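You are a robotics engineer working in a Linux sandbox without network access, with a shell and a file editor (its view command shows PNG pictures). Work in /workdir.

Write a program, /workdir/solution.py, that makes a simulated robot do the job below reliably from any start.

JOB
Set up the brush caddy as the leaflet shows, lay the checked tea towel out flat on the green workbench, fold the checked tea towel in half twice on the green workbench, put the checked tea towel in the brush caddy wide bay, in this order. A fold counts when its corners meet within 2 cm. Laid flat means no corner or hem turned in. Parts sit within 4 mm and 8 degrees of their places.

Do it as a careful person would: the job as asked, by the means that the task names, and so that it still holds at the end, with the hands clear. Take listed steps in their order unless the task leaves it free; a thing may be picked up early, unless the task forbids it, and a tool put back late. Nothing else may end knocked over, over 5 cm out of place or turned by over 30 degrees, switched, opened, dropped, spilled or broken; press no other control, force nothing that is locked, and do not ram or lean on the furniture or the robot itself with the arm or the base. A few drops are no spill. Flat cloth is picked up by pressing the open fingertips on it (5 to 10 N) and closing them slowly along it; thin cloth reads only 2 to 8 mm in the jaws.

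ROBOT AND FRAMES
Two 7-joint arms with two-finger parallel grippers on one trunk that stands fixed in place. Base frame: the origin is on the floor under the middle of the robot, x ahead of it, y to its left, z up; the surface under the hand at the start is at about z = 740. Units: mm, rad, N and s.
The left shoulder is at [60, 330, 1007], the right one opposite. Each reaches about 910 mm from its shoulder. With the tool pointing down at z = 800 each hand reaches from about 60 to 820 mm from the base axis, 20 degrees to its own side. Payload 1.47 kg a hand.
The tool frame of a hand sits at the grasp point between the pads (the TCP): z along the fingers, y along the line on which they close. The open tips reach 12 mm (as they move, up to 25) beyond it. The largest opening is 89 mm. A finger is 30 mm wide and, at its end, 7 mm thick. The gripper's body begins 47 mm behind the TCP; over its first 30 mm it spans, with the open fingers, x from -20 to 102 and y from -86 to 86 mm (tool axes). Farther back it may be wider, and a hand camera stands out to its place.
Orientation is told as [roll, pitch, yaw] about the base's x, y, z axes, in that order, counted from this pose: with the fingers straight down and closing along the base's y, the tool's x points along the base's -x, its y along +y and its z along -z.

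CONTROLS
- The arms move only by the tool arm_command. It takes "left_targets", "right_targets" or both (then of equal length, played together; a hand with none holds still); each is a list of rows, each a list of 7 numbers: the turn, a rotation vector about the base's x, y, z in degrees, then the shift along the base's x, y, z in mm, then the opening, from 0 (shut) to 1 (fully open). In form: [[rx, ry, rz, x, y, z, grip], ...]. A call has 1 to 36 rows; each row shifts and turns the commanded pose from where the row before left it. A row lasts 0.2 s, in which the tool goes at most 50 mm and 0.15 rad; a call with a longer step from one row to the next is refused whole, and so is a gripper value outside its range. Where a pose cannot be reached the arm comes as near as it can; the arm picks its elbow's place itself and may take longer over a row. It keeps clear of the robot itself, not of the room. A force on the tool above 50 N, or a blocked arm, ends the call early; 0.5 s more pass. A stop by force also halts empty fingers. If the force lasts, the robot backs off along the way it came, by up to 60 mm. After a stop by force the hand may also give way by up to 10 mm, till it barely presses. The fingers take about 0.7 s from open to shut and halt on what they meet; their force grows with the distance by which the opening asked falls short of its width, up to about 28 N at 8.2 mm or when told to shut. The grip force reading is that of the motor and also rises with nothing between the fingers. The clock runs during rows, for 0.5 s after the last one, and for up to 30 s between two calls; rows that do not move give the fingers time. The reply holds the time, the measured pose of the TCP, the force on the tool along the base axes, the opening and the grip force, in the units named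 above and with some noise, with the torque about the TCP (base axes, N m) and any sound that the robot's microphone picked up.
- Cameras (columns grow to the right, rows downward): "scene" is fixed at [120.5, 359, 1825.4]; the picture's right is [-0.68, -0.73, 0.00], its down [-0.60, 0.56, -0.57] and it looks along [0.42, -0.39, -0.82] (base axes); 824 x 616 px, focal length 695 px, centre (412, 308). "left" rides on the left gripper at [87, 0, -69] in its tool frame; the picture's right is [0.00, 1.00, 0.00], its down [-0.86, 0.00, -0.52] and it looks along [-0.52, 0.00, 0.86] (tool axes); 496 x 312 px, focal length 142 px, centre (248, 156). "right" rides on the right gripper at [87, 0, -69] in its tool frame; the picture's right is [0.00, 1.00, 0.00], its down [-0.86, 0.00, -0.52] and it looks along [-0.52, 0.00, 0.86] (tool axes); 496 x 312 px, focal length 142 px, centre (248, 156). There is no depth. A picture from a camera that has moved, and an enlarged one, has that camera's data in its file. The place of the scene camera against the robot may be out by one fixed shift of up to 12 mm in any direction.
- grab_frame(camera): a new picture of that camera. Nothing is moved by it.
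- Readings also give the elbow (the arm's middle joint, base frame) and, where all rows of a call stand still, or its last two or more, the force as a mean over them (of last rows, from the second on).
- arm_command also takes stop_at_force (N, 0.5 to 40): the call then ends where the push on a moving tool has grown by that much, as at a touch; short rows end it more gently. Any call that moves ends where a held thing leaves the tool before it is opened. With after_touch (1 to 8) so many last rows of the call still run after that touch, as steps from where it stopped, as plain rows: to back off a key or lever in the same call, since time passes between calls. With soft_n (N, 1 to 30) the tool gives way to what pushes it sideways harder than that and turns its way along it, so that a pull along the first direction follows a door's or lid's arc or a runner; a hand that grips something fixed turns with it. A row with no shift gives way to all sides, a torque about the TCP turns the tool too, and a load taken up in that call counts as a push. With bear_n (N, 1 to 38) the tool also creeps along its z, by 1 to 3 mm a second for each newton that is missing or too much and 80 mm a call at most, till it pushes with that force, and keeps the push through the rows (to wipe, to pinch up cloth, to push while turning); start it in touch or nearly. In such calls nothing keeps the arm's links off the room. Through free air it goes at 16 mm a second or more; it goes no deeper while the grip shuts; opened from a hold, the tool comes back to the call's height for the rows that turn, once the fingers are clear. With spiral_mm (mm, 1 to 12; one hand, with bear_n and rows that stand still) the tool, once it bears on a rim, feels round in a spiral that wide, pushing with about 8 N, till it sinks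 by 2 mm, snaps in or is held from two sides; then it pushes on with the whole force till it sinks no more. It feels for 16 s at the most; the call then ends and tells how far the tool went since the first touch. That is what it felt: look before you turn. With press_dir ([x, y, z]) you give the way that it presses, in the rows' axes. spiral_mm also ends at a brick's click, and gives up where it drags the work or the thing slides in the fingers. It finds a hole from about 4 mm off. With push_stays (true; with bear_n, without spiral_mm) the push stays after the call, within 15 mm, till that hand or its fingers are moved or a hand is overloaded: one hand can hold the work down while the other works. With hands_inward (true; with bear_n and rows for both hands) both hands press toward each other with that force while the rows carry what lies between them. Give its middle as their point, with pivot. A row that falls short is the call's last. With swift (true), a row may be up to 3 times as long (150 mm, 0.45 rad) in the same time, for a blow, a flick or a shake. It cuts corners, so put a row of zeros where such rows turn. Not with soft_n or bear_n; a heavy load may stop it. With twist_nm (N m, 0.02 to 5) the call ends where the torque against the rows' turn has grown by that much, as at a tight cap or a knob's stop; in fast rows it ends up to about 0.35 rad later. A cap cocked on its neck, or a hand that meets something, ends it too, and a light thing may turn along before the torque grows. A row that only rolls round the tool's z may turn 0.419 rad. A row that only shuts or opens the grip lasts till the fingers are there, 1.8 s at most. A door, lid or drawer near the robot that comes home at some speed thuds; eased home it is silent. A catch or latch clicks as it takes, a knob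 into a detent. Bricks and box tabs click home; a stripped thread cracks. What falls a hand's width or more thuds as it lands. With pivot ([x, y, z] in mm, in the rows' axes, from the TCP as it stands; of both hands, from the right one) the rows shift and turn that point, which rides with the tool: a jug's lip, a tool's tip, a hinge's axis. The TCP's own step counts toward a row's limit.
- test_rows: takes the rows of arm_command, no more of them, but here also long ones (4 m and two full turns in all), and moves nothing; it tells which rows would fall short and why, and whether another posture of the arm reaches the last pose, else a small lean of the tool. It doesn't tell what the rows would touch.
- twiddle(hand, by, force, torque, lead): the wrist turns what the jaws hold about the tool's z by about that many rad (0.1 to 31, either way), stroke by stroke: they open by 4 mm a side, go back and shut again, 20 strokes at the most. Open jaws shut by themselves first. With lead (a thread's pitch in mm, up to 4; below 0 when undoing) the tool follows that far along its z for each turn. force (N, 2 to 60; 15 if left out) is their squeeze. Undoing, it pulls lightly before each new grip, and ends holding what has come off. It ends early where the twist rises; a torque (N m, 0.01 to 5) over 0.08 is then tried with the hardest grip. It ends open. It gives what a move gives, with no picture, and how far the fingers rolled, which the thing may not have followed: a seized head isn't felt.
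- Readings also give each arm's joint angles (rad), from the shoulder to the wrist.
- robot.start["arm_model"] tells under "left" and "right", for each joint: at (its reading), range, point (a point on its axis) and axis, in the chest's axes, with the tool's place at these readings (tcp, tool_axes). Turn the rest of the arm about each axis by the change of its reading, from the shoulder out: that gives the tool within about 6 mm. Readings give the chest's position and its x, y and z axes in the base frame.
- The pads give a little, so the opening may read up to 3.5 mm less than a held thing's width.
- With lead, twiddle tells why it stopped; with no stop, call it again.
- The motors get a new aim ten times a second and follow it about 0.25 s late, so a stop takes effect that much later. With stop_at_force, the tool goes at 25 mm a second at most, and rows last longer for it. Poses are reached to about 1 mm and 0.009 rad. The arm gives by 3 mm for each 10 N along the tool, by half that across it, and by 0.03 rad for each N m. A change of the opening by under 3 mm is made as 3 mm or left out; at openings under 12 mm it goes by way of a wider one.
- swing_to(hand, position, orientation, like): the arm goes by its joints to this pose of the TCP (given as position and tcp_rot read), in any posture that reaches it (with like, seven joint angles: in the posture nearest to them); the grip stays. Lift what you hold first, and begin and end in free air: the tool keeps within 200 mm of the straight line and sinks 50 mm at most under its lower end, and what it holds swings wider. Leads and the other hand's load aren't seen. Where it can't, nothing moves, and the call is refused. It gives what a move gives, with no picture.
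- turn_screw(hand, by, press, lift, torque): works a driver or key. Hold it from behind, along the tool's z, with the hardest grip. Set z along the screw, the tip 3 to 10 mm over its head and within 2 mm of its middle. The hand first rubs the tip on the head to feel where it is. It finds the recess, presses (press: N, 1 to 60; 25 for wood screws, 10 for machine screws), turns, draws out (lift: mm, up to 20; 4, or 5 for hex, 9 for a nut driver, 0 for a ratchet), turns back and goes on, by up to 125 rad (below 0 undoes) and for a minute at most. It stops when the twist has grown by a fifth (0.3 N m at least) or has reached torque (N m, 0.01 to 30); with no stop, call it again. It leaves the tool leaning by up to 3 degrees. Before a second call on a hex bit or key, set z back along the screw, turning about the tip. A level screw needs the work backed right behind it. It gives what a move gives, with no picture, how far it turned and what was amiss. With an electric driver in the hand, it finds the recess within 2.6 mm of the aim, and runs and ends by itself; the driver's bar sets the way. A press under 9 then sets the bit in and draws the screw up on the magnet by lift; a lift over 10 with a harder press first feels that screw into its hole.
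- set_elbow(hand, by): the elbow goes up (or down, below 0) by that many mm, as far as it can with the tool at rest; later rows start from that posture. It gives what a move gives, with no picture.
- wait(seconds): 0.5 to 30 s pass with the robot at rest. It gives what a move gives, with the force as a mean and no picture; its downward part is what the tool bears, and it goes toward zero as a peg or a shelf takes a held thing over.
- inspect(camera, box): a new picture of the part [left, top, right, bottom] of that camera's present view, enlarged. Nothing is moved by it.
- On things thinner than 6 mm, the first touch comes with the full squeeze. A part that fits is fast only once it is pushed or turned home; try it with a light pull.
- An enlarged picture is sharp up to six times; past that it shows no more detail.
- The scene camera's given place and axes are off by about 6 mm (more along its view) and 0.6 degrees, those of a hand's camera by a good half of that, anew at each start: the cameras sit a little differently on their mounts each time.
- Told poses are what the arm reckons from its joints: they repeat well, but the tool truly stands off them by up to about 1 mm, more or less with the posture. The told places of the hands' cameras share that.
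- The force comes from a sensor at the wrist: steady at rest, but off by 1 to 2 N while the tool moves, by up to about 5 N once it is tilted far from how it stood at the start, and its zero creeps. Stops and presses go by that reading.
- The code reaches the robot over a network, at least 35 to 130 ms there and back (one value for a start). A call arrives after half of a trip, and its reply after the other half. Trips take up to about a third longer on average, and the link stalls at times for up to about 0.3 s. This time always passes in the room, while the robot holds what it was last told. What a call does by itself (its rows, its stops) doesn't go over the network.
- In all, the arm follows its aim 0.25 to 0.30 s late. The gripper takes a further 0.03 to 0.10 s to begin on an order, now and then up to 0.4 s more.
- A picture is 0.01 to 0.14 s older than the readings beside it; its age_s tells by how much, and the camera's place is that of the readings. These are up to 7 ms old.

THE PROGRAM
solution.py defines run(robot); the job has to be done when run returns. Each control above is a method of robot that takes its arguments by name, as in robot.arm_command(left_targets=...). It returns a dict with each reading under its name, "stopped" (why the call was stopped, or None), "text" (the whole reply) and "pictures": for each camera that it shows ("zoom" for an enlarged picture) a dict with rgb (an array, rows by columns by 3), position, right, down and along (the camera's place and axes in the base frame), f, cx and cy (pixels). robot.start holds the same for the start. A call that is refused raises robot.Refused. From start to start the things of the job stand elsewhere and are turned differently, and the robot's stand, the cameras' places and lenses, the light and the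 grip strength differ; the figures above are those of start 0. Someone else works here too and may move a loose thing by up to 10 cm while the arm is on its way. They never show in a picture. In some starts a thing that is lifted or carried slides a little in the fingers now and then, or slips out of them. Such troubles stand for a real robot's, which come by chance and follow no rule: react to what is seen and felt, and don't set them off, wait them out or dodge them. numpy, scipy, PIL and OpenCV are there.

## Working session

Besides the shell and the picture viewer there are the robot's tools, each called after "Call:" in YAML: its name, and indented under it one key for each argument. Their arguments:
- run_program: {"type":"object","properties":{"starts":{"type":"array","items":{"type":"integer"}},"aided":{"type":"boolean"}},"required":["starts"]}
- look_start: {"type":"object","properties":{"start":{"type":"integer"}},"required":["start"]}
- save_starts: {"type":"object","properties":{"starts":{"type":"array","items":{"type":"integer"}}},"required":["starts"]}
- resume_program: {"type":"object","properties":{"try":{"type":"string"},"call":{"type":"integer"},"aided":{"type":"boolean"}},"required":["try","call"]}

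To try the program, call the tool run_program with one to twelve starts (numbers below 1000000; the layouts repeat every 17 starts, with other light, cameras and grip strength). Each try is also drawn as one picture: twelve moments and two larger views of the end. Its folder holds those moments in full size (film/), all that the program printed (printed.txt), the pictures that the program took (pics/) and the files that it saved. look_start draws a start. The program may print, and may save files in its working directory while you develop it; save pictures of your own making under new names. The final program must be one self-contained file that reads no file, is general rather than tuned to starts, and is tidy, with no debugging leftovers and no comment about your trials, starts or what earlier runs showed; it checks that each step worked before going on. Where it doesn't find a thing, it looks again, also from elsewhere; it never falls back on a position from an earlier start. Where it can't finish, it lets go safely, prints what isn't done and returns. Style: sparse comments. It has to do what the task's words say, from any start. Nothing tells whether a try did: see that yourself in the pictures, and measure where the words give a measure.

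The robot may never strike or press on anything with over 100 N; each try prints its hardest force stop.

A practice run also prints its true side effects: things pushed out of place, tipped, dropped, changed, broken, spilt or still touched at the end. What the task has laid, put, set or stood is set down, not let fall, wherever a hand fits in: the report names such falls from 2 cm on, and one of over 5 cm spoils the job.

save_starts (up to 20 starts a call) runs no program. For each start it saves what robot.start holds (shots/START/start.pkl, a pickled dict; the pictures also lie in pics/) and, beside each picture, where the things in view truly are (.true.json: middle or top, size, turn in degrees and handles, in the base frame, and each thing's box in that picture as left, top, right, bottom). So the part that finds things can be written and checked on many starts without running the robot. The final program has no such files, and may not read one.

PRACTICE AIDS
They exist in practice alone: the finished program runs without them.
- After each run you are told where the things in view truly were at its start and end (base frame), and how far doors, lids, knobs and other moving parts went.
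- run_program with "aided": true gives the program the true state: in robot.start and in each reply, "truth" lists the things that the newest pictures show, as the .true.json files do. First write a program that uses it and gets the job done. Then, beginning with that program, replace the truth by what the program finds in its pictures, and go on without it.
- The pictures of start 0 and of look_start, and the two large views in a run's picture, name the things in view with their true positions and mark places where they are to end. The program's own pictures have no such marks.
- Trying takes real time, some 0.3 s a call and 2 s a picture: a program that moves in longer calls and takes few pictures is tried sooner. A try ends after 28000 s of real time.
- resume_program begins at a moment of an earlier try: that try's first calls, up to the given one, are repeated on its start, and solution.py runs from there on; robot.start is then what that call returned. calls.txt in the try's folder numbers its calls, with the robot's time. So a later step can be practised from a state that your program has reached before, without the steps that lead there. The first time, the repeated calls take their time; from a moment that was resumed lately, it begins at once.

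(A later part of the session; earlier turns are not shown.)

```bash
cd /workdir; for s in 52 53 60 61; do echo "== $s"; grep -n -B9 "TROUBLE" runs/029_start$s/log.txt | grep -v "CARRY" | cut -c1-190; done; echo; grep -h "^PUT" runs/029_*/log.txt | python3 -c "
import sys,re
for l in sys.stdin:
    m=re.search(r'miss \[(.*?)\] tilt (\d+)',l)
    if m and (max(abs(float(x)) for x in m.group(1).split(','))>2.5 or int(m.group(2))>2): print(l.strip())
"; grep -c SPIRAL runs/029_*/log.txt | tr '\n' ' '; grep -h "^RIM" runs/029_*/log.txt | head -20
```

```text
== 52
83-MOVE yellow tube left 4.11 14
85-   . 118.7 rt160 l 2 [277.6, -138.4, 909.6] y120 l35 j3 0.2 F [1.2, 0.7, -2.0] g 42.0 0.1  
86-   . 121.5 rt162 l 7 [491.1, -79.3, 911.5] y120 l20 j3 0.1 F [-0.4, 0.3, 1.5] g 42.4 0.0  
87-   . 122.5 rt163 l 2 [490.2, -79.4, 864.9] y120 l20 j3 0.2 F [-0.6, 0.6, 1.6] g 42.4 0.2  
88-PICK yellow tube 1.0 [0.4, 1.0, -0.0] [0.1, 0.1, 100.0] miss [0.6, 0.9, 0.5] tilt 0 yaw -90.0
89-   . 124.1 rt165 l 1 [492.4, -77.8, 848.9] y120 l20 j3 0.1 F [-0.2, 0.7, 1.4] g 42.4 0.1  
90-   . 125.8 rt167 l 1 [491.4, -78.9, 833.6] y120 l20 j3 0.2 F [-0.3, 0.7, 1.3] g 42.0 0.0 {'stop_at_force': 4} stopped in row 1 (left hand): the force on the tool changed by as much as was
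91-   . 126.5 rt168 l 1 [491.9, -76.9, 865.3] y120 l20 j3 0.2 F [-0.6, 0.3, 1.6] g 42.0 0.1  
92:TROUBLE something is in the way of the yellow tube
== 53
255-SPIRAL [-1.9, 0.2, 23.3]
256-   . 351.6 rt438 l 1 [319.6, -205.0, 850.6] y106 l10 j3 0.3 F [-0.5, 0.4, -0.5] g 25.3 22.0  
257-PUT paste stick 0.87 [-2.9, 1.5] -0.37 miss [1.1, -3.9, 2.8] tilt 11 yaw -118.0
258-   . 352.6 rt439 l 1 [314.6, -206.0, 849.8] y104 l10 j3 0.3 F [-0.5, 0.5, -0.8] g 25.3 22.0  
259-   . 353.8 rt440 l 1 [315.0, -206.9, 848.6] y104 l10 j3 0.3 F [0.1, -0.9, 0.8] g 25.3 22.6 {'stop_at_force': 7} stopped in row 1 (left hand): the force on the tool changed by as much as 
260-SHORT [0.2, -0.6, 23.7]
261-   . 371.0 rt464 l 3 [316.7, -206.4, 847.6] y105 l10 j3 0.3 F [-2.0, -1.4, 8.0] g 24.9 23.3 {'bear_n': 9, 'spiral_mm': 4, 'press_dir': [0, 0, -1]} the left tool went since the first touc
262-SPIRAL [1.9, -0.1, 22.7]
263-   . 371.9 rt466 l 1 [318.1, -203.2, 850.4] y105 l10 j3 0.3 F [0.0, 0.0, -0.8] g 24.9 22.9  
264:TROUBLE the paste stick does not go in
== 60
165-SPIRAL [1.6, -1.9, 53.6]
166-   . 264.9 rt329 l 1 [301.5, -157.0, 947.2] y120 l0 j3 0.2 F [0.0, -0.7, 0.0] g 16.4 20.6  
167-PUT blue brush 0.71 [0.1, 0.4] -0.01 miss [-3.4, 5.1, -7.8] tilt 2 yaw -105.0
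168-   . 266.0 rt330 l 1 [300.1, -156.6, 946.3] y120 l0 j3 0.2 F [-0.2, 0.0, 0.2] g 16.4 19.9  
169-   . 267.7 rt332 l 2 [299.9, -157.5, 934.8] y120 l0 j3 0.2 F [-0.2, 0.2, 1.6] g 16.4 20.6 {'stop_at_force': 7} stopped in row 1 (left hand): the force on the tool changed by as much as w
170-SHORT [-0.1, -1.2, 54.7]
171-   . 285.0 rt359 l 3 [299.7, -157.8, 933.6] y119 l1 j3 0.3 F [-0.2, -0.5, 7.3] g 16.4 20.9 {'bear_n': 9, 'spiral_mm': 4, 'press_dir': [0, 0, -1]} the left tool went since the first touch
172-SPIRAL [-0.3, -1.5, 53.5]
173-   . 286.1 rt360 l 1 [299.8, -155.4, 947.2] y119 l0 j3 0.3 F [-0.5, -0.1, 0.1] g 16.4 20.4  
174:TROUBLE the blue brush does not go in
--
197-PART paste stick 0.33 [515.9, -151.4, 786.1] [-0.9, -1.0, 100.0] miss [0.9, 1.6, -6.0] tilt 0 yaw -177.0
198-FIND Handle 0.4 0.49 [584.2, -125.2] 89.58
199-MOVE blue brush left 0.94 61
200-   . 320.2 rt393 r 1 [355.7, -78.9, 1087.9] y-20 l10 j3 0.0 F [0.0, 0.0, -0.1] g 42.4 0.1  
201-   . 325.8 rt397 r 24 [360.4, -438.9, 1097.8] y160 l0 j3 -0.1 F [0.0, 0.3, -0.1] g 42.4 0.0  
203-   . 330.2 rt401 l 14 [545.7, 20.6, 906.5] y90 l0 j3 -0.2 F [-0.1, -0.4, 0.3] g 28.4 0.0  
204-   . 332.0 rt402 l 1 [547.4, 19.8, 907.8] y90 l0 j3 -0.2 F [0.1, -0.3, 0.3] g 28.4 0.1  
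205-PICK blue brush 0.17 [3.6, -5.5, -0.0] [1.8, -0.4, 100.0] miss [-0.9, 13.1, -6.0] tilt 0 yaw -100.0
206:TROUBLE the blue brush is no longer there
== 61
105-   . 161.0 rt179 l 3 [326.5, -104.4, 824.3] y93 l55 j3 -2.2 F [-0.2, -0.6, -0.4] g 29.3 24.2  
107-   . 162.1 rt181 l 1 [326.1, -104.1, 849.2] y93 l55 j3 -2.1 F [-0.4, -0.8, -0.2] g 29.3 23.8  
108-   . 165.8 rt186 l 20 [341.2, -188.5, 849.8] y152 l29 j3 -1.6 F [-0.5, -0.4, 0.1] g 29.3 24.5  left hand out of reach, approached as far as the arm can: row 15 (row 15: joint 1 at its en
109-   . 166.8 rt187 l 0 [340.3, -188.2, 849.6] y152 l29 j3 -1.6 F [-0.3, -0.5, 0.1] g 29.3 24.9 {'elbow': [3.061, -1.401, -1.614, 1.674, -0.995, 1.211, 1.012]} left hand out of reach, appro
110-   . 167.6 rt188 l 7 [340.3, -188.3, 849.8] y152 l29 j3 -1.6 F [-0.1, -0.5, 0.0] g 29.3 24.6  left hand out of reach, approached as far as the arm can: row 1 (row 1: joint 1 at its end (
111-   . 168.7 rt189 l 4 [343.0, -187.3, 913.7] y153 l29 j3 -1.6 F [-0.6, -0.9, 0.1] g 29.3 24.6  left hand out of reach, approached as far as the arm can: row 2 (row 2: joint 1 at its end (
112-swing refused it found no way there; nothing moved
113-   . 169.7 rt190 l 7 [343.8, -187.8, 913.0] y153 l29 j3 -1.6 F [0.0, -0.5, -0.3] g 29.3 24.4  left hand out of reach, approached as far as the arm can: row 1 (row 1: joint 1 at its end (
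114:TROUBLE the left hand did not get to its place

PUT blue tube 0.7 [-0.1, 0.4] 0.0 miss [0.4, -0.0, 0.4] tilt 90 yaw 178.0
PUT blue tube 0.87 [-0.8, 0.9] 0.01 miss [1.5, -0.4, -1.7] tilt 180 yaw 138.0
PUT blue tube 0.79 [0.1, -0.5] -0.02 miss [-0.2, 0.1, 0.6] tilt 90 yaw -3.0
PUT blue tube 0.74 [0.5, -1.0] -0.13 miss [-0.5, -1.9, 0.3] tilt 89 yaw 174.0
PUT blue tube 0.72 [-0.9, 2.7] 0.01 miss [-0.1, -0.4, -2.0] tilt 180 yaw -78.0
PUT blue brush 0.69 [1.9, -0.4] -0.15 miss [1.2, -2.6, -0.3] tilt 0 yaw -104.0
PUT paste stick 0.84 [-0.4, 1.2] -0.23 miss [1.4, -2.3, 5.3] tilt 2 yaw -120.0
PUT paste stick 0.86 [-2.3, 2.0] -0.33 miss [1.0, -3.4, 2.9] tilt 10 yaw -120.0
PUT paste stick 0.87 [-2.9, 1.5] -0.37 miss [1.1, -3.9, 2.8] tilt 11 yaw -118.0
PUT handle 0.85 [0.0, -0.5] 0.05 miss [3.3, 0.1, 0.6] tilt 0 yaw -177.0
PUT blue tube 0.72 [-0.2, 0.5] -0.03 miss [0.7, -1.1, -1.1] tilt 89 yaw -177.0
PUT blue tube 0.87 [0.5, 0.2] -0.08 miss [-0.1, -1.0, -1.0] tilt 179 yaw -144.0
PUT handle 0.72 [-0.4, -1.9] 0.15 miss [-2.2, -0.1, 2.0] tilt 3 yaw -176.0
PUT handle 0.8 [-2.7, -1.7] -0.2 miss [-1.7, 0.6, 1.3] tilt 5 yaw -177.0
PUT handle 0.37 [0.2, 0.7] 1.01 miss [-5.3, -0.6, 1.6] tilt 7 yaw -173.0
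PUT blue tube 0.9 [-0.4, 0.0] 0.04 miss [-0.8, 1.1, -5.4] tilt 0 yaw -77.0
PUT yellow tube 0.9 [0.2, -0.6] 0.12 miss [0.9, -0.2, 0.1] tilt 90 yaw 91.0
PUT yellow tube 0.79 [-0.3, 3.5] -0.35 miss [0.2, 1.7, -0.6] tilt 180 yaw -160.0
PUT red tube 0.52 [-0.8, 0.0] 0.34 miss [-2.3, -2.4, -5.4] tilt 1 yaw 119.0
PUT blue brush 0.72 [-0.4, -3.5] -0.14 miss [-3.1, 3.7, -6.3] tilt 0 yaw -106.0
PUT blue brush 0.7 [-0.2, -0.2] 0.02 miss [-2.6, 5.4, -6.8] tilt 1 yaw -106.0
PUT blue brush 0.71 [0.1, 0.4] -0.01 miss [-3.4, 5.1, -7.8] tilt 2 yaw -105.0
PUT yellow tube 0.66 [-0.9, -0.8] 0.08 miss [-0.1, 1.2, -1.1] tilt 90 yaw -177.0
PUT paste stick 0.55 [1.2, 4.1] -0.47 miss [0.8, 0.2, -0.9] tilt 89 yaw 4.0
PUT blue brush 0.95 [0.4, 0.3] -0.04 miss [2.1, 0.9, 3.5] tilt 0 yaw -90.0
PUT red tube 0.68 [-0.2, -0.1] 0.07 miss [-0.1, -0.5, 0.9] tilt 90 yaw 1.0
PUT red tube 0.67 [-0.3, -2.1] -0.17 miss [0.1, -0.7, 0.7] tilt 180 yaw 152.0
runs/029_start51/log.txt:0 runs/029_start52/log.txt:0 runs/029_start53/log.txt:4 runs/029_start55/log.txt:0 runs/029_start56/log.txt:0 runs/029_start59/log.txt:3 runs/029_start60/log.txt:5 runs/029_start61/log.txt:0 runs/029_start62/log.txt:0 runs/029_start63/log.txt:0 runs/029_start65/log.txt:0 runs/029_start67/log.txt:0 RIM [0.7, 0.6, 21.0] [0.0, 0.0, 0.0] -0.0
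RIM [1.6, -0.1, 21.0] [-0.0, -0.0, 0.0] 0.03
RIM [-0.4, 0.1, 28.0] [-0.0, 0.0, -0.0] -0.01
RIM [-0.3, 0.4, 22.5] [-0.0, 0.1, 0.0] -0.06
RIM [1.1, 0.1, 22.5] [-0.1, -0.0, 0.0] 0.01
RIM [-0.2, -0.1, 22.6] [-0.0, 0.1, 0.0] -0.08
RIM [0.7, 0.4, 22.4] [-0.0, 0.1, 0.0] -0.08
RIM [0.6, -0.2, 19.1] [0.0, 0.0, 0.0] -0.01
RIM [1.7, 0.1, 18.9] [0.0, -0.0, 0.0] 0.03
RIM [0.4, -0.1, 19.1] [-0.0, 0.0, 0.0] -0.0
RIM [2.6, -0.2, 19.0] [0.0, 0.0, 0.0] -0.01
RIM [-0.4, 0.1, 19.0] [0.0, 0.0, 0.0] -0.02
RIM [4.0, -0.1, 19.2] [-0.0, -0.0, 0.0] 0.03
RIM [0.4, -0.2, 18.1] [0.0, -0.0, -0.0] 0.01
RIM [0.9, 0.5, 21.8] [0.0, -0.1, 0.1] 0.08
RIM [-0.1, 0.2, 22.3] [0.0, -0.0, 0.0] 0.03
RIM [-1.3, 0.2, 21.6] [0.0, -0.0, 0.1] 0.04
RIM [-2.0, 0.2, 21.4] [0.1, -0.0, 0.1] 0.05
RIM [-2.7, 0.4, 21.2] [0.0, -0.0, 0.1] 0.05
RIM [-4.0, 0.1, 21.6] [0.0, 0.0, 0.0] -0.04
```

```bash
cd /workdir && for s in 53 60; do echo "== $s"; grep -v "^   \.\|CARRY" runs/029_start$s/log.txt | cut -c1-150 | sed -n '1,200p' | grep -v "^FIND" | awk '/^PART/ && n++>9 {next} {print}' | head -75; done; sed -n 88,106p runs/029_start61/log.txt | cut -c1-150; grep -c "^RIM" runs/029_*/log.txt | tr '\n' ' '
```

```text
== 53
CAL right [331.2, -83.2, 265.8, -0.5] [2.1, -3.0, 1.8] [0.2, -3.3, -1.2] 0.98
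CAL left [331.6, -84.5, 266.0, -1.7] [-4.5, 3.2, -0.8] [0.8, -1.1, -2.8] 0.91
PART blue tube 0.38 [645.8, 35.4, 754.7] [99.2, 12.3, 2.5] miss [-1.2, 0.4, 1.0] tilt 90 yaw -89.0
PART yellow tube 0.88 [492.4, -52.2, 782.5] [0.1, -0.1, 100.0] miss [0.4, 0.8, 0.5] tilt 0 yaw -88.0
PART yellow tube 0.29 [508.6, 321.6, 780.5] [-2.7, -1.2, 100.0] miss [16.6, 374.6, -5.5] tilt 0 yaw -88.0
PART yellow tube 0.28 [529.2, 309.1, 782.3] [2.8, 0.0, 100.0] miss [37.2, 362.1, -5.5] tilt 0 yaw -88.0
PART yellow tube 0.19 [427.2, 325.0, 756.1] [100.0, -1.1, 1.2] miss [-64.8, 378.0, -28.0] tilt 0 yaw -88.0
PART yellow tube 0.19 [484.4, 297.0, 783.1] [2.4, -1.8, 100.0] miss [-7.6, 350.0, -5.5] tilt 0 yaw -88.0
PART red tube 0.79 [490.8, -2.3, 782.6] [-0.1, 0.2, 100.0] miss [-0.2, 0.7, 0.5] tilt 0 yaw -88.0
PART blue brush 0.28 [544.9, -0.7, 809.4] [-0.5, 1.2, 100.0] miss [-0.1, 0.3, 0.0] tilt 0 yaw -88.0
PART blue brush 0.2 [620.9, 28.4, 750.3] [-100.0, -0.8, -0.6] miss [75.9, 29.4, -62.7] tilt 0 yaw -88.0
PART yellow brush 0.4 [543.1, 49.2, 808.7] [-0.1, 0.8, 100.0] miss [0.1, 0.2, 0.0] tilt 0 yaw -88.0
MOVE blue tube left 5.54 0
PICK blue tube 0.93 [2.6, 0.1, -0.1] [100.0, 2.5, 0.5] miss [1.4, 0.5, 0.9] tilt 90 yaw -89.0
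PUT blue tube 0.74 [0.5, -1.0] -0.13 miss [-0.5, -1.9, 0.3] tilt 89 yaw 174.0
SHORT [0.9, 0.0, 1.5]
MOVE blue tube left 0.48 14
PICK blue tube 1.0 [1.0, -0.5, -0.0] [6.8, 99.8, -0.1] miss [-0.3, -2.6, -0.7] tilt 90 yaw 176.0
PUT blue tube 0.72 [-0.9, 2.7] 0.01 miss [-0.1, -0.4, -2.0] tilt 180 yaw -78.0
SHORT [-0.5, 0.0, -0.4]
CHECK blue tube 0.82 [-1.2, 0.6, 1.6] [-0.9, 1.2, 100.0] miss [1.0, 0.7, -0.9] tilt 180 yaw -78.0
MOVE yellow tube left 8.92 14
PICK yellow tube 0.95 [0.8, -0.5, -0.2] [0.8, 0.7, 100.0] miss [1.2, 0.4, 0.3] tilt 0 yaw -88.0
PUT yellow tube 0.94 [-0.0, -0.8] -0.09 miss [1.1, -1.0, 0.7] tilt 0 yaw -179.0
SHORT [0.5, -0.7, 1.4]
CHECK yellow tube 1.0 [-0.3, -0.0, -0.0] [0.3, 0.1, 100.0] miss [0.7, -1.4, -1.3] tilt 0 yaw -179.0
MOVE red tube right 1.59 14
PICK red tube 0.98 [-0.5, -0.4, -0.2] [-0.1, -0.0, 100.0] miss [-0.7, 0.3, 0.3] tilt 0 yaw -88.0
PUT red tube 0.5 [-1.8, -0.4] -0.05 miss [1.5, 1.1, -0.3] tilt 0 yaw 122.0
SHORT [0.2, -0.2, 15.6]
SPIRAL [4.2, -1.1, 1.0]
CHECK red tube 0.96 [0.8, -0.4, 1.2] [-0.1, -0.1, 100.0] miss [-1.4, 0.9, -1.1] tilt 0 yaw 122.0
MOVE blue brush left 0.6 61
PICK blue brush 0.44 [1.5, -1.7, 0.0] [0.1, -0.3, 100.0] miss [1.4, -1.4, 0.0] tilt 0 yaw -88.0
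PUT blue brush 0.69 [1.9, -0.4] -0.15 miss [1.2, -2.6, -0.3] tilt 0 yaw -104.0
SHORT [0.1, 0.0, 0.5]
CHECK blue brush 0.6 [-1.4, 1.7, 3.0] [0.9, -1.7, 100.0] miss [2.7, -3.5, -1.7] tilt 0 yaw -103.0
MOVE yellow brush left 0.54 61
PICK yellow brush 0.57 [1.4, -1.1, 0.0] [0.4, -0.3, 100.0] miss [1.5, -0.9, 0.0] tilt 0 yaw -88.0
PUT yellow brush 0.95 [-0.1, -0.4] -0.11 miss [1.6, -1.7, 0.4] tilt 0 yaw -118.0
SHORT [0.6, 0.2, 1.1]
CHECK yellow brush 0.61 [-0.7, 0.8, 2.0] [0.8, -0.9, 100.0] miss [2.2, -2.5, -1.7] tilt 0 yaw -118.0
MOVE red brush right 0.69 61
PICK red brush 0.48 [0.3, 0.2, 0.0] [-1.6, -0.3, 100.0] miss [1.1, 0.7, 0.0] tilt 0 yaw -88.0
PUT red brush 0.71 [-1.9, -0.1] -0.09 miss [-0.3, -0.1, 0.1] tilt 0 yaw -73.0
SHORT [0.7, 0.2, 1.7]
CHECK red brush 0.56 [-0.5, 0.6, 3.0] [1.0, 0.3, 100.0] miss [1.0, 0.6, -1.7] tilt 0 yaw -73.0
MOVE paste stick left 1.96 20
PICK paste stick 0.49 [0.8, -1.3, -0.2] [1.1, -2.1, 100.0] miss [0.9, -1.0, -0.2] tilt 0 yaw -134.0
PUT paste stick 0.77 [2.3, 0.5] 0.09 miss [1.3, -2.0, 0.8] tilt 1 yaw -149.0
SHORT [-0.7, -0.0, 2.3]
CHECK paste stick 0.65 [-2.1, 2.5, -1.8] [-0.8, 5.5, 99.8] miss [2.0, -3.3, -1.9] tilt 0 yaw -150.0
MOVE paste stick left 2.59 20
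PICK paste stick 0.69 [0.6, -1.3, -0.2] [1.5, -1.4, 100.0] miss [0.7, -1.0, -0.2] tilt 0 yaw -88.0
PUT paste stick 0.84 [-0.4, 1.2] -0.23 miss [1.4, -2.3, 5.3] tilt 2 yaw -120.0
SHORT [0.1, -0.3, 25.3]
SPIRAL [-3.0, -0.1, 23.6]
PUT paste stick 0.86 [-2.3, 2.0] -0.33 miss [1.0, -3.4, 2.9] tilt 10 yaw -120.0
SHORT [0.5, -0.9, 24.0]
SPIRAL [-1.9, 0.2, 23.3]
PUT paste stick 0.87 [-2.9, 1.5] -0.37 miss [1.1, -3.9, 2.8] tilt 11 yaw -118.0
SHORT [0.2, -0.6, 23.7]
SPIRAL [1.9, -0.1, 22.7]
TROUBLE the paste stick does not go in
MOVE paste stick left 2.32 20
PICK paste stick 0.73 [1.1, -0.6, -0.2] [2.0, -1.9, 100.0] miss [0.5, -0.6, -0.2] tilt 0 yaw -90.0
PUT paste stick 0.82 [0.8, -0.3] 0.06 miss [1.1, -2.2, 1.8] tilt 1 yaw -120.0
SHORT [0.2, -0.6, 2.8]
CHECK paste stick 0.63 [-0.2, 1.2, -2.3] [-0.8, 5.2, 99.9] miss [0.5, -1.5, -1.0] tilt 0 yaw -120.0
MOVE paste stick right 1.93 20
PICK paste stick 0.76 [-1.0, 2.0, -0.1] [0.7, -0.2, 100.0] miss [-1.2, 0.3, -0.1] tilt 0 yaw -117.0
PUT paste stick 0.86 [-0.1, 1.3] -0.18 miss [0.0, 1.4, 2.0] tilt 0 yaw 168.0
SHORT [0.0, -0.4, 2.8]
CHECK paste stick 0.81 [-1.0, -1.1, -1.3] [-0.4, 5.2, 99.9] miss [0.7, 1.7, -1.1] tilt 0 yaw 168.0
MOVE handle right 5.75 33
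== 60
CAL right [354.9, -78.4, 270.4, -0.3] [2.7, -1.0, 0.4] [-2.3, -0.6, 3.4] 0.99
CAL left [354.8, -81.4, 270.3, 0.7] [0.4, 0.0, -3.9] [0.1, -2.2, 2.9] 0.95
PART blue tube 0.53 [497.9, 53.0, 783.6] [-0.6, -0.6, 100.0] miss [-0.1, 1.0, -5.5] tilt 0 yaw -91.0
PART yellow tube 0.47 [657.4, 50.4, 756.5] [98.7, 15.9, -0.5] miss [-1.6, -0.6, 1.0] tilt 90 yaw 97.0
PART yellow tube 0.25 [519.2, 318.4, 782.9] [-1.4, -0.1, 100.0] miss [-139.8, 267.4, 23.5] tilt 90 yaw 97.0
PART yellow tube 0.2 [495.8, 317.0, 758.1] [-98.7, 16.4, -0.2] miss [-163.2, 266.0, 1.0] tilt 90 yaw 97.0
PART yellow tube 0.18 [636.0, 45.2, 757.6] [95.0, 31.3, 1.9] miss [-23.0, -5.8, 1.0] tilt 90 yaw 97.0
PART yellow tube 0.18 [529.2, 298.4, 782.3] [2.0, -0.5, 100.0] miss [-129.8, 247.4, 23.5] tilt 90 yaw 97.0
PART yellow tube 0.17 [678.8, 52.5, 757.8] [98.7, 15.9, 0.8] miss [19.8, 1.5, 1.0] tilt 90 yaw 97.0
PART red tube 0.72 [497.0, 2.7, 783.7] [-0.5, -0.4, 100.0] miss [0.0, 0.7, -5.5] tilt 0 yaw -91.0
PART blue brush 0.25 [551.1, 1.3, 808.7] [1.6, 1.6, 100.0] miss [0.1, 0.3, -6.0] tilt 0 yaw -91.0
PART yellow brush 0.26 [551.2, 51.0, 810.5] [-0.5, 1.5, 100.0] miss [-0.8, -0.0, -6.0] tilt 0 yaw -91.0
MOVE blue tube left 3.52 14
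PICK blue tube 0.7 [-0.7, -0.5, 0.2] [-1.1, 1.0, 100.0] miss [-0.7, 0.5, -5.3] tilt 0 yaw -91.0
PUT blue tube 0.9 [-0.4, 0.0] 0.04 miss [-0.8, 1.1, -5.4] tilt 0 yaw -77.0
SHORT [0.0, -0.8, 4.5]
CHECK blue tube 0.99 [-0.0, -0.4, 0.2] [-0.3, 0.0, 100.0] miss [-0.1, -0.8, 1.5] tilt 0 yaw -82.0
MOVE yellow tube left 6.32 0
PICK yellow tube 0.97 [2.6, -0.9, 0.1] [99.3, 11.3, -2.0] miss [1.1, -1.5, 1.1] tilt 90 yaw 97.0
PUT yellow tube 0.9 [0.2, -0.6] 0.12 miss [0.9, -0.2, 0.1] tilt 90 yaw 91.0
SHORT [0.3, 0.3, -1.8]
MOVE yellow tube right 3.6 14
PICK yellow tube 1.0 [1.7, 1.3, -0.2] [-100.0, -1.2, 0.3] miss [2.3, 0.6, 1.7] tilt 90 yaw 91.0
PUT yellow tube 0.79 [-0.3, 3.5] -0.35 miss [0.2, 1.7, -0.6] tilt 180 yaw -160.0
SHORT [-0.2, 0.0, -2.0]
CHECK yellow tube 1.0 [-0.8, -2.1, 0.9] [-1.5, -4.8, 99.9] miss [0.5, 1.5, 1.2] tilt 180 yaw -160.0
MOVE red tube right 1.45 14
PICK red tube 0.75 [3.3, -0.8, 0.2] [2.0, -0.3, 100.0] miss [3.4, -0.1, -5.3] tilt 0 yaw -91.0
PUT red tube 0.52 [-0.8, 0.0] 0.34 miss [-2.3, -2.4, -5.4] tilt 1 yaw 119.0
SHORT [0.3, -0.2, 7.7]
SPIRAL [4.3, -2.1, -7.3]
CHECK red tube 0.39 [6.1, 0.3, 3.5] [1.3, 1.0, 100.0] miss [-6.9, 0.0, 1.1] tilt 0 yaw 120.0
CHECK blue tube 0.83 [0.6, 0.5, 0.8] [0.2, -0.5, 100.0] miss [-1.4, 0.9, -0.4] tilt 0 yaw -82.0
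CHECK yellow tube 0.77 [-0.1, 0.1, 0.6] [-0.6, 0.2, 100.0] miss [-0.4, 1.5, -0.4] tilt 180 yaw -160.0
CHECK red tube 0.88 [0.4, -0.8, 0.3] [-0.5, 0.3, 100.0] miss [-0.4, 2.1, -0.4] tilt 0 yaw 120.0
MOVE blue brush left 0.68 61
PICK blue brush 0.46 [-3.3, 1.2, 0.1] [-1.5, 0.9, 100.0] miss [-3.2, 1.5, -5.9] tilt 0 yaw -91.0
PUT blue brush 0.72 [-0.4, -3.5] -0.14 miss [-3.1, 3.7, -6.3] tilt 0 yaw -106.0
SHORT [0.8, -0.8, 55.0]
SPIRAL [0.2, -0.1, 53.8]
PUT blue brush 0.7 [-0.2, -0.2] 0.02 miss [-2.6, 5.4, -6.8] tilt 1 yaw -106.0
SHORT [0.8, -0.7, 54.7]
SPIRAL [1.6, -1.9, 53.6]
PUT blue brush 0.71 [0.1, 0.4] -0.01 miss [-3.4, 5.1, -7.8] tilt 2 yaw -105.0
SHORT [-0.1, -1.2, 54.7]
SPIRAL [-0.3, -1.5, 53.5]
TROUBLE the blue brush does not go in
MOVE blue brush left 0.94 61
PICK blue brush 0.17 [3.6, -5.5, -0.0] [1.8, -0.4, 100.0] miss [-0.9, 13.1, -6.0] tilt 0 yaw -100.0
TROUBLE the blue brush is no longer there
MOVE blue brush left 0.68 61
PICK blue brush 0.67 [0.8, -2.4, 0.0] [-0.4, 0.1, 100.0] miss [0.3, -2.4, 0.0] tilt 0 yaw -100.0
PUT blue brush 0.74 [-0.2, -3.1] -0.08 miss [0.4, -1.1, -0.7] tilt 0 yaw -115.0
SHORT [-0.1, -0.5, 0.5]
CHECK blue brush 0.63 [-0.6, -0.9, 2.2] [0.2, -0.4, 100.0] miss [0.5, -2.1, -0.1] tilt 0 yaw -115.0
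MOVE yellow brush left 0.66 61
PICK yellow brush 0.62 [1.0, -2.5, 0.1] [-0.5, -0.0, 100.0] miss [0.7, -2.6, 0.1] tilt 0 yaw -91.0
PUT yellow brush 0.96 [0.6, 0.1] -0.1 miss [-0.1, -1.1, 0.3] tilt 1 yaw -121.0
SHORT [0.7, -0.0, -0.2]
CHECK yellow brush 0.54 [0.4, -3.4, 2.0] [-0.2, 0.2, 100.0] miss [-0.0, -0.5, 0.2] tilt 0 yaw -121.0
MOVE red brush right 0.48 61
PICK red brush 0.54 [0.5, -0.3, 0.0] [0.2, -0.4, 100.0] miss [0.6, 2.3, 0.0] tilt 0 yaw -91.0
PUT red brush 0.73 [0.2, 3.5] -0.01 miss [0.8, 0.8, 0.2] tilt 0 yaw -75.0
SHORT [0.3, -0.2, -0.7]
CHECK red brush 0.64 [-0.2, 1.6, 1.7] [1.4, 0.4, 100.0] miss [1.2, 0.4, 0.1] tilt 0 yaw -76.0
MOVE paste stick left 2.29 20
PICK paste stick 0.65 [-1.3, -3.5, -0.0] [0.5, 0.0, 100.0] miss [0.1, -2.3, -0.0] tilt 0 yaw -35.0
PUT paste stick 0.83 [-1.4, -3.3] 0.09 miss [-0.5, -0.4, -1.0] tilt 1 yaw -111.0
SHORT [-0.8, -0.9, 18.2]
SPIRAL [0.5, -0.6, -1.4]
CHECK paste stick 0.59 [-0.3, -3.7, -0.3] [-0.8, 4.8, 99.9] miss [-0.7, 1.3, 0.4] tilt 0 yaw -111.0
MOVE paste stick right 1.91 20
PICK paste stick 0.68 [0.1, 0.6, -0.1] [0.8, -0.1, 100.0] miss [0.1, 1.6, -0.1] tilt 0 yaw 42.0
PUT paste stick 0.8 [0.3, 0.3] -0.23 miss [-0.2, 0.8, -0.2] tilt 1 yaw -33.0
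SHORT [0.4, -0.2, -0.9]
   . 136.1 rt157 r 1 [326.4, -112.4, 781.6] y-87 l8 j3 -0.7 F [-0.2, -0.2, 0.2] g 29.3 22.0  
   . 137.4 rt159 r 1 [327.0, -111.9, 774.5] y-87 l8 j3 -0.7 F [-0.3, -0.3, 0.2] g 29.3 22.2 {'stop_at_force': 3} stopped in row 1 (right hand): the fo
SHORT [-0.0, -0.0, -1.5]
   . 139.1 rt161 r 3 [326.7, -111.7, 774.3] y-87 l8 j3 -0.7 F [0.0, -0.3, 0.1] g 42.0 0.1  
   . 140.2 rt162 r 2 [326.6, -112.2, 822.1] y-87 l8 j3 -0.7 F [-0.3, -0.2, 0.1] g 42.0 0.0  
MOVE yellow tube left 1.36 14
   . 141.7 rt163 r 4 [326.9, -112.8, 965.5] y-87 l8 j3 -0.5 F [-0.3, 0.1, -0.1] g 42.0 0.0  
   . 145.5 rt166 r 16 [360.2, -440.0, 1096.8] y160 l0 j3 -0.6 F [-0.4, 0.4, 0.0] g 42.0 0.0  
   . 146.9 rt167 r 0 [360.2, -439.8, 1096.2] y160 l0 j3 -0.3 F [-0.4, 0.2, 0.0] g 42.0 0.0 {'elbow': [0.08, -0.565, -0.309, 2.157, -0.159, 1.527, 0.18
CARRY 850.0 46.36
   . 152.0 rt172 l 21 [325.8, -103.2, 850.4] y93 l55 j3 -1.8 F [0.0, -0.7, 0.3] g 42.5 0.0  
   . 153.9 rt173 l 0 [326.7, -103.0, 850.0] y93 l55 j3 -2.4 F [-0.1, -0.9, -0.2] g 42.5 0.0 {'elbow': [3.046, -0.572, -2.405, 2.522, -0.918, -0.555, -
   . 154.8 rt174 l 1 [325.8, -103.8, 824.8] y92 l55 j3 -2.4 F [-0.2, -0.7, -0.1] g 42.5 0.1  
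PICK yellow tube 1.0 [0.6, -0.6, 0.0] [-5.3, 99.9, -0.2] miss [0.5, 0.0, 1.2] tilt 90 yaw -177.0
   . 155.9 rt175 l 1 [328.0, -103.9, 808.1] y93 l55 j3 -2.4 F [-0.4, -0.8, -0.2] g 42.5 0.0  
   . 157.9 rt176 l 1 [327.4, -104.2, 776.6] y93 l55 j3 -2.4 F [-0.2, -0.5, 0.2] g 42.5 0.0 {'stop_at_force': 4} 
   . 159.7 rt178 l 2 [327.2, -104.2, 776.6] y93 l55 j3 -2.4 F [-0.4, -0.3, 2.7] g 29.3 24.5  
   . 161.0 rt179 l 3 [326.5, -104.4, 824.3] y93 l55 j3 -2.2 F [-0.2, -0.6, -0.4] g 29.3 24.2  
CARRY 850.0 19.67
runs/029_start51/log.txt:0 runs/029_start52/log.txt:2 runs/029_start53/log.txt:1 runs/029_start55/log.txt:4 runs/029_start56/log.txt:0 runs/029_start59/log.txt:13 runs/029_start60/log.txt:2 runs/029_start61/log.txt:0 runs/029_start62/log.txt:0 runs/029_start63/log.txt:0 runs/029_start65/log.txt:2 runs/029_start67/log.txt:2 
```

```bash
cd /workdir && for s in 55 59 52 60 65 67 53; do echo "== $s"; sed -n '/MOVE handle/,$p' runs/029_start$s/log.txt | grep "^PICK\|^PUT\|^RIM\|^SHORT\|^SPIRAL" | cut -c1-110; done; grep "^PART\|^FIND" runs/029_start52/log.txt | head -20 | cut -c1-140; grep -h "FIND Board" runs/029_*/log.txt | cut -c1-60; grep -h "FIND Leaf" runs/029_*/log.txt | cut -c1-60
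```

```text
== 55
PICK handle 0.75 [0.4, 4.0, -0.0] [0.0, 0.0, 100.0] miss [1.1, 3.9, 0.6] tilt 0 yaw -91.0
PUT handle 0.85 [0.0, -0.5] 0.05 miss [3.3, 0.1, 0.6] tilt 0 yaw -177.0
RIM [-0.3, 0.4, 22.5] [-0.0, 0.1, 0.0] -0.06
RIM [1.1, 0.1, 22.5] [-0.1, -0.0, 0.0] 0.01
RIM [-0.2, -0.1, 22.6] [-0.0, 0.1, 0.0] -0.08
RIM [0.7, 0.4, 22.4] [-0.0, 0.1, 0.0] -0.08
SHORT [1.9, 0.3, 0.8]
== 59
PICK handle 0.87 [-0.4, -1.0, -0.0] [0.0, 0.0, 100.0] miss [-1.9, -0.4, -0.8] tilt 0 yaw -90.0
PUT handle 0.72 [-0.4, -1.9] 0.15 miss [-2.2, -0.1, 2.0] tilt 3 yaw -176.0
RIM [0.6, -0.2, 19.1] [0.0, 0.0, 0.0] -0.01
RIM [1.7, 0.1, 18.9] [0.0, -0.0, 0.0] 0.03
RIM [0.4, -0.1, 19.1] [-0.0, 0.0, 0.0] -0.0
RIM [2.6, -0.2, 19.0] [0.0, 0.0, 0.0] -0.01
RIM [-0.4, 0.1, 19.0] [0.0, 0.0, 0.0] -0.02
RIM [4.0, -0.1, 19.2] [-0.0, -0.0, 0.0] 0.03
SHORT [-1.1, -0.1, 18.8]
SPIRAL [-9.7, -2.8, 10.1]
PUT handle 0.8 [-2.7, -1.7] -0.2 miss [-1.7, 0.6, 1.3] tilt 5 yaw -177.0
RIM [0.4, -0.2, 18.1] [0.0, -0.0, -0.0] 0.01
SHORT [0.5, -0.4, 17.6]
SPIRAL [-2.4, -0.3, 12.5]
PUT handle 0.37 [0.2, 0.7] 1.01 miss [-5.3, -0.6, 1.6] tilt 7 yaw -173.0
RIM [0.9, 0.5, 21.8] [0.0, -0.1, 0.1] 0.08
RIM [-0.1, 0.2, 22.3] [0.0, -0.0, 0.0] 0.03
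RIM [-1.3, 0.2, 21.6] [0.0, -0.0, 0.1] 0.04
RIM [-2.0, 0.2, 21.4] [0.1, -0.0, 0.1] 0.05
RIM [-2.7, 0.4, 21.2] [0.0, -0.0, 0.1] 0.05
RIM [-4.0, 0.1, 21.6] [0.0, 0.0, 0.0] -0.04
SHORT [-3.1, -0.2, 9.8]
SPIRAL [0.2, 1.6, -2.2]
== 52
PICK handle 0.84 [-0.2, -1.7, 0.0] [0.0, 0.0, 100.0] miss [0.8, -2.7, -1.2] tilt 0 yaw -90.0
PUT handle 0.81 [-0.2, -0.7] 0.02 miss [-1.2, -0.4, -1.7] tilt 1 yaw 177.0
RIM [0.7, 0.6, 21.0] [0.0, 0.0, 0.0] -0.0
RIM [1.6, -0.1, 21.0] [-0.0, -0.0, 0.0] 0.03
SHORT [0.0, 0.6, -1.0]
== 60
PICK handle 0.87 [-1.2, -1.3, -0.0] [0.0, 0.0, 100.0] miss [-0.1, -0.7, -1.1] tilt 0 yaw -90.0
PUT handle 0.81 [1.2, -1.0] 0.31 miss [0.4, 1.0, -1.5] tilt 0 yaw -180.0
RIM [0.1, -0.2, 27.3] [0.0, 0.1, 0.0] -0.06
RIM [0.5, -1.4, 20.9] [0.0, -0.0, 0.0] 0.04
SHORT [-0.9, -0.6, -1.2]
== 65
PICK handle 0.9 [0.5, 0.2, -0.0] [0.0, 0.0, 100.0] miss [0.5, -0.0, 0.1] tilt 0 yaw -91.0
PUT handle 0.73 [0.2, -0.2] 0.17 miss [0.0, -0.7, -0.4] tilt 0 yaw -177.0
RIM [0.6, 0.5, 21.5] [0.0, -0.0, 0.0] 0.01
RIM [1.6, 0.5, 21.9] [0.0, -0.0, 0.0] 0.01
SHORT [-0.6, 0.3, -0.4]
== 67
PICK handle 0.79 [-1.3, -0.7, 0.0] [0.0, 0.0, 100.0] miss [-0.6, -1.1, -1.2] tilt 0 yaw -92.0
PUT handle 0.77 [0.1, -0.0] 0.15 miss [-2.1, -0.4, -0.7] tilt 0 yaw -179.0
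RIM [0.1, 0.0, 20.7] [-0.0, 0.1, 0.0] -0.06
RIM [0.9, -0.6, 20.5] [-0.0, -0.0, 0.0] 0.03
SHORT [0.1, -0.1, -1.3]
== 53
PICK handle 0.67 [-0.8, -2.0, -0.1] [0.0, 0.0, 100.0] miss [0.8, -1.6, -2.1] tilt 0 yaw -88.0
PUT handle 0.73 [-0.8, -0.6] 0.15 miss [-0.6, -0.7, -2.0] tilt 1 yaw 174.0
RIM [-0.4, 0.1, 28.0] [-0.0, 0.0, -0.0] -0.01
SHORT [-0.3, -1.2, -1.7]
FIND Caddy 0.72 0.25 [335.1, -53.3] 267.32
FIND Board 0.34 0.55 [533.1, -107.6] -89.94
FIND Leaflet 0.79 0.35 [687.4, -314.8] -1.81
PART blue tube 0.6 [626.9, 70.4, 754.7] [78.2, 62.3, -2.0] miss [-0.1, 0.4, 1.0] tilt 90 yaw -51.0
PART blue tube 0.22 [610.7, 57.2, 755.5] [77.2, 63.6, -1.0] miss [-16.3, -12.8, 1.0] tilt 90 yaw -51.0
PART yellow tube 0.67 [493.2, -83.1, 783.8] [-0.2, 0.6, 100.0] miss [0.2, -0.1, 0.5] tilt 0 yaw -90.0
PART yellow tube 0.29 [503.7, 311.8, 758.1] [98.2, 18.8, 1.2] miss [10.7, 394.8, -28.0] tilt 0 yaw -90.0
PART yellow tube 0.28 [457.3, 320.2, 758.5] [100.0, 1.6, -1.2] miss [-35.7, 403.2, -28.0] tilt 0 yaw -90.0
PART yellow tube 0.2 [428.6, 325.9, 756.7] [100.0, -0.5, -0.4] miss [-64.4, 408.9, -28.0] tilt 0 yaw -90.0
PART red tube 0.68 [493.1, -33.1, 783.6] [-0.4, 0.7, 100.0] miss [0.1, -0.1, 0.5] tilt 0 yaw -90.0
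PART blue brush 0.29 [614.9, 52.1, 753.1] [-65.5, -75.6, -0.8] miss [67.9, 85.1, -62.7] tilt 0 yaw -90.0
PART blue brush 0.26 [547.2, -33.4, 809.8] [-0.3, 0.8, 100.0] miss [0.2, -0.4, 0.0] tilt 0 yaw -90.0
PART blue brush 0.18 [589.7, 50.3, 749.3] [-94.6, -32.4, -1.6] miss [42.7, 83.3, -62.7] tilt 0 yaw -90.0
PART yellow brush 0.36 [547.4, 17.2, 809.8] [-0.1, -0.1, 100.0] miss [0.4, 0.2, 0.0] tilt 0 yaw -90.0
PART yellow brush 0.19 [487.9, 319.8, 754.6] [100.0, -0.2, -1.1] miss [-59.1, 302.8, -62.7] tilt 0 yaw -90.0
PART yellow brush 0.17 [521.8, 321.1, 750.5] [100.0, -2.0, -0.1] miss [-25.2, 304.1, -62.7] tilt 0 yaw -90.0
PART red brush 0.34 [546.7, -83.6, 810.0] [0.5, 1.7, 100.0] miss [-0.3, -0.6, 0.0] tilt 0 yaw -90.0
PART paste stick 0.57 [527.6, -301.4, 752.2] [1.7, -100.0, 1.3] miss [0.6, -0.4, 0.5] tilt 90 yaw -179.0
PART paste stick 0.42 [503.6, -136.0, 786.6] [-1.3, 1.3, 100.0] miss [0.6, -0.0, 0.0] tilt 0 yaw -90.0
PART paste stick 0.4 [547.4, -209.0, 786.7] [-1.0, 0.8, 100.0] miss [0.4, -0.0, 0.0] tilt 0 yaw -32.0
FIND Board 0.39 0.5 [579.3, -49.9] -89.01
FIND Board 0.34 0.55 [533.1, -107.6] -89.94
FIND Board 0.48 0.6 [533.2, -107.5] -89.99
FIND Board 0.38 0.57 [532.9, -75.7] -88.06
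FIND Board 0.71 0.59 [532.5, -75.9] -88.11
FIND Board 0.49 0.48 [591.7, 1.6] -91.25
FIND Board 0.4 0.69 [581.1, -220.9] -89.42
FIND Board 0.35 0.54 [581.2, -57.8] -89.81
FIND Board 0.19 0.14 [305.6, -52.4] -89.57
FIND Board 0.16 0.17 [323.7, -73.6] -90.76
FIND Board 0.15 0.5 [535.3, -72.7] -90.82
FIND Board 0.29 0.53 [532.5, -157.3] -89.77
FIND Board 0.52 0.54 [533.0, -157.4] -89.79
FIND Board 0.36 0.51 [585.4, -51.9] -88.98
FIND Board 0.5 0.59 [525.3, -22.6] -89.12
FIND Board 0.27 0.59 [642.4, -145.8] -91.06
FIND Board 0.32 0.61 [533.4, -89.8] -91.66
FIND Leaflet 0.59 0.24 [674.3, -176.2] 1.43
FIND Leaflet 0.79 0.35 [687.4, -314.8] -1.81
FIND Leaflet 0.75 0.3 [688.0, -315.3] -1.98
FIND Leaflet 0.78 0.33 [637.5, -439.0] 4.19
FIND Leaflet 0.74 0.35 [637.8, -438.8] 4.16
FIND Leaflet 0.64 0.25 [736.6, -218.8] 14.62
FIND Leaflet 0.76 0.26 [730.1, -363.8] -8.27
FIND Leaflet 0.69 0.25 [720.3, -336.6] 11.29
FIND Leaflet 0.76 0.17 [657.6, -258.4] -0.61
FIND Leaflet 0.79 0.26 [657.3, -259.5] 0.42
FIND Leaflet 0.83 0.32 [656.9, -259.5] 0.65
FIND Leaflet 0.7 0.29 [650.1, -443.9] 8.1
FIND Leaflet 0.66 0.18 [653.1, -441.3] 6.83
FIND Leaflet 0.63 0.2 [730.9, -324.3] 11.53
FIND Leaflet 0.83 0.37 [686.9, -226.0] -1.47
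FIND Leaflet 0.69 0.17 [782.2, -278.2] -11.48
FIND Leaflet 0.74 0.33 [687.1, -315.3] 13.01
```

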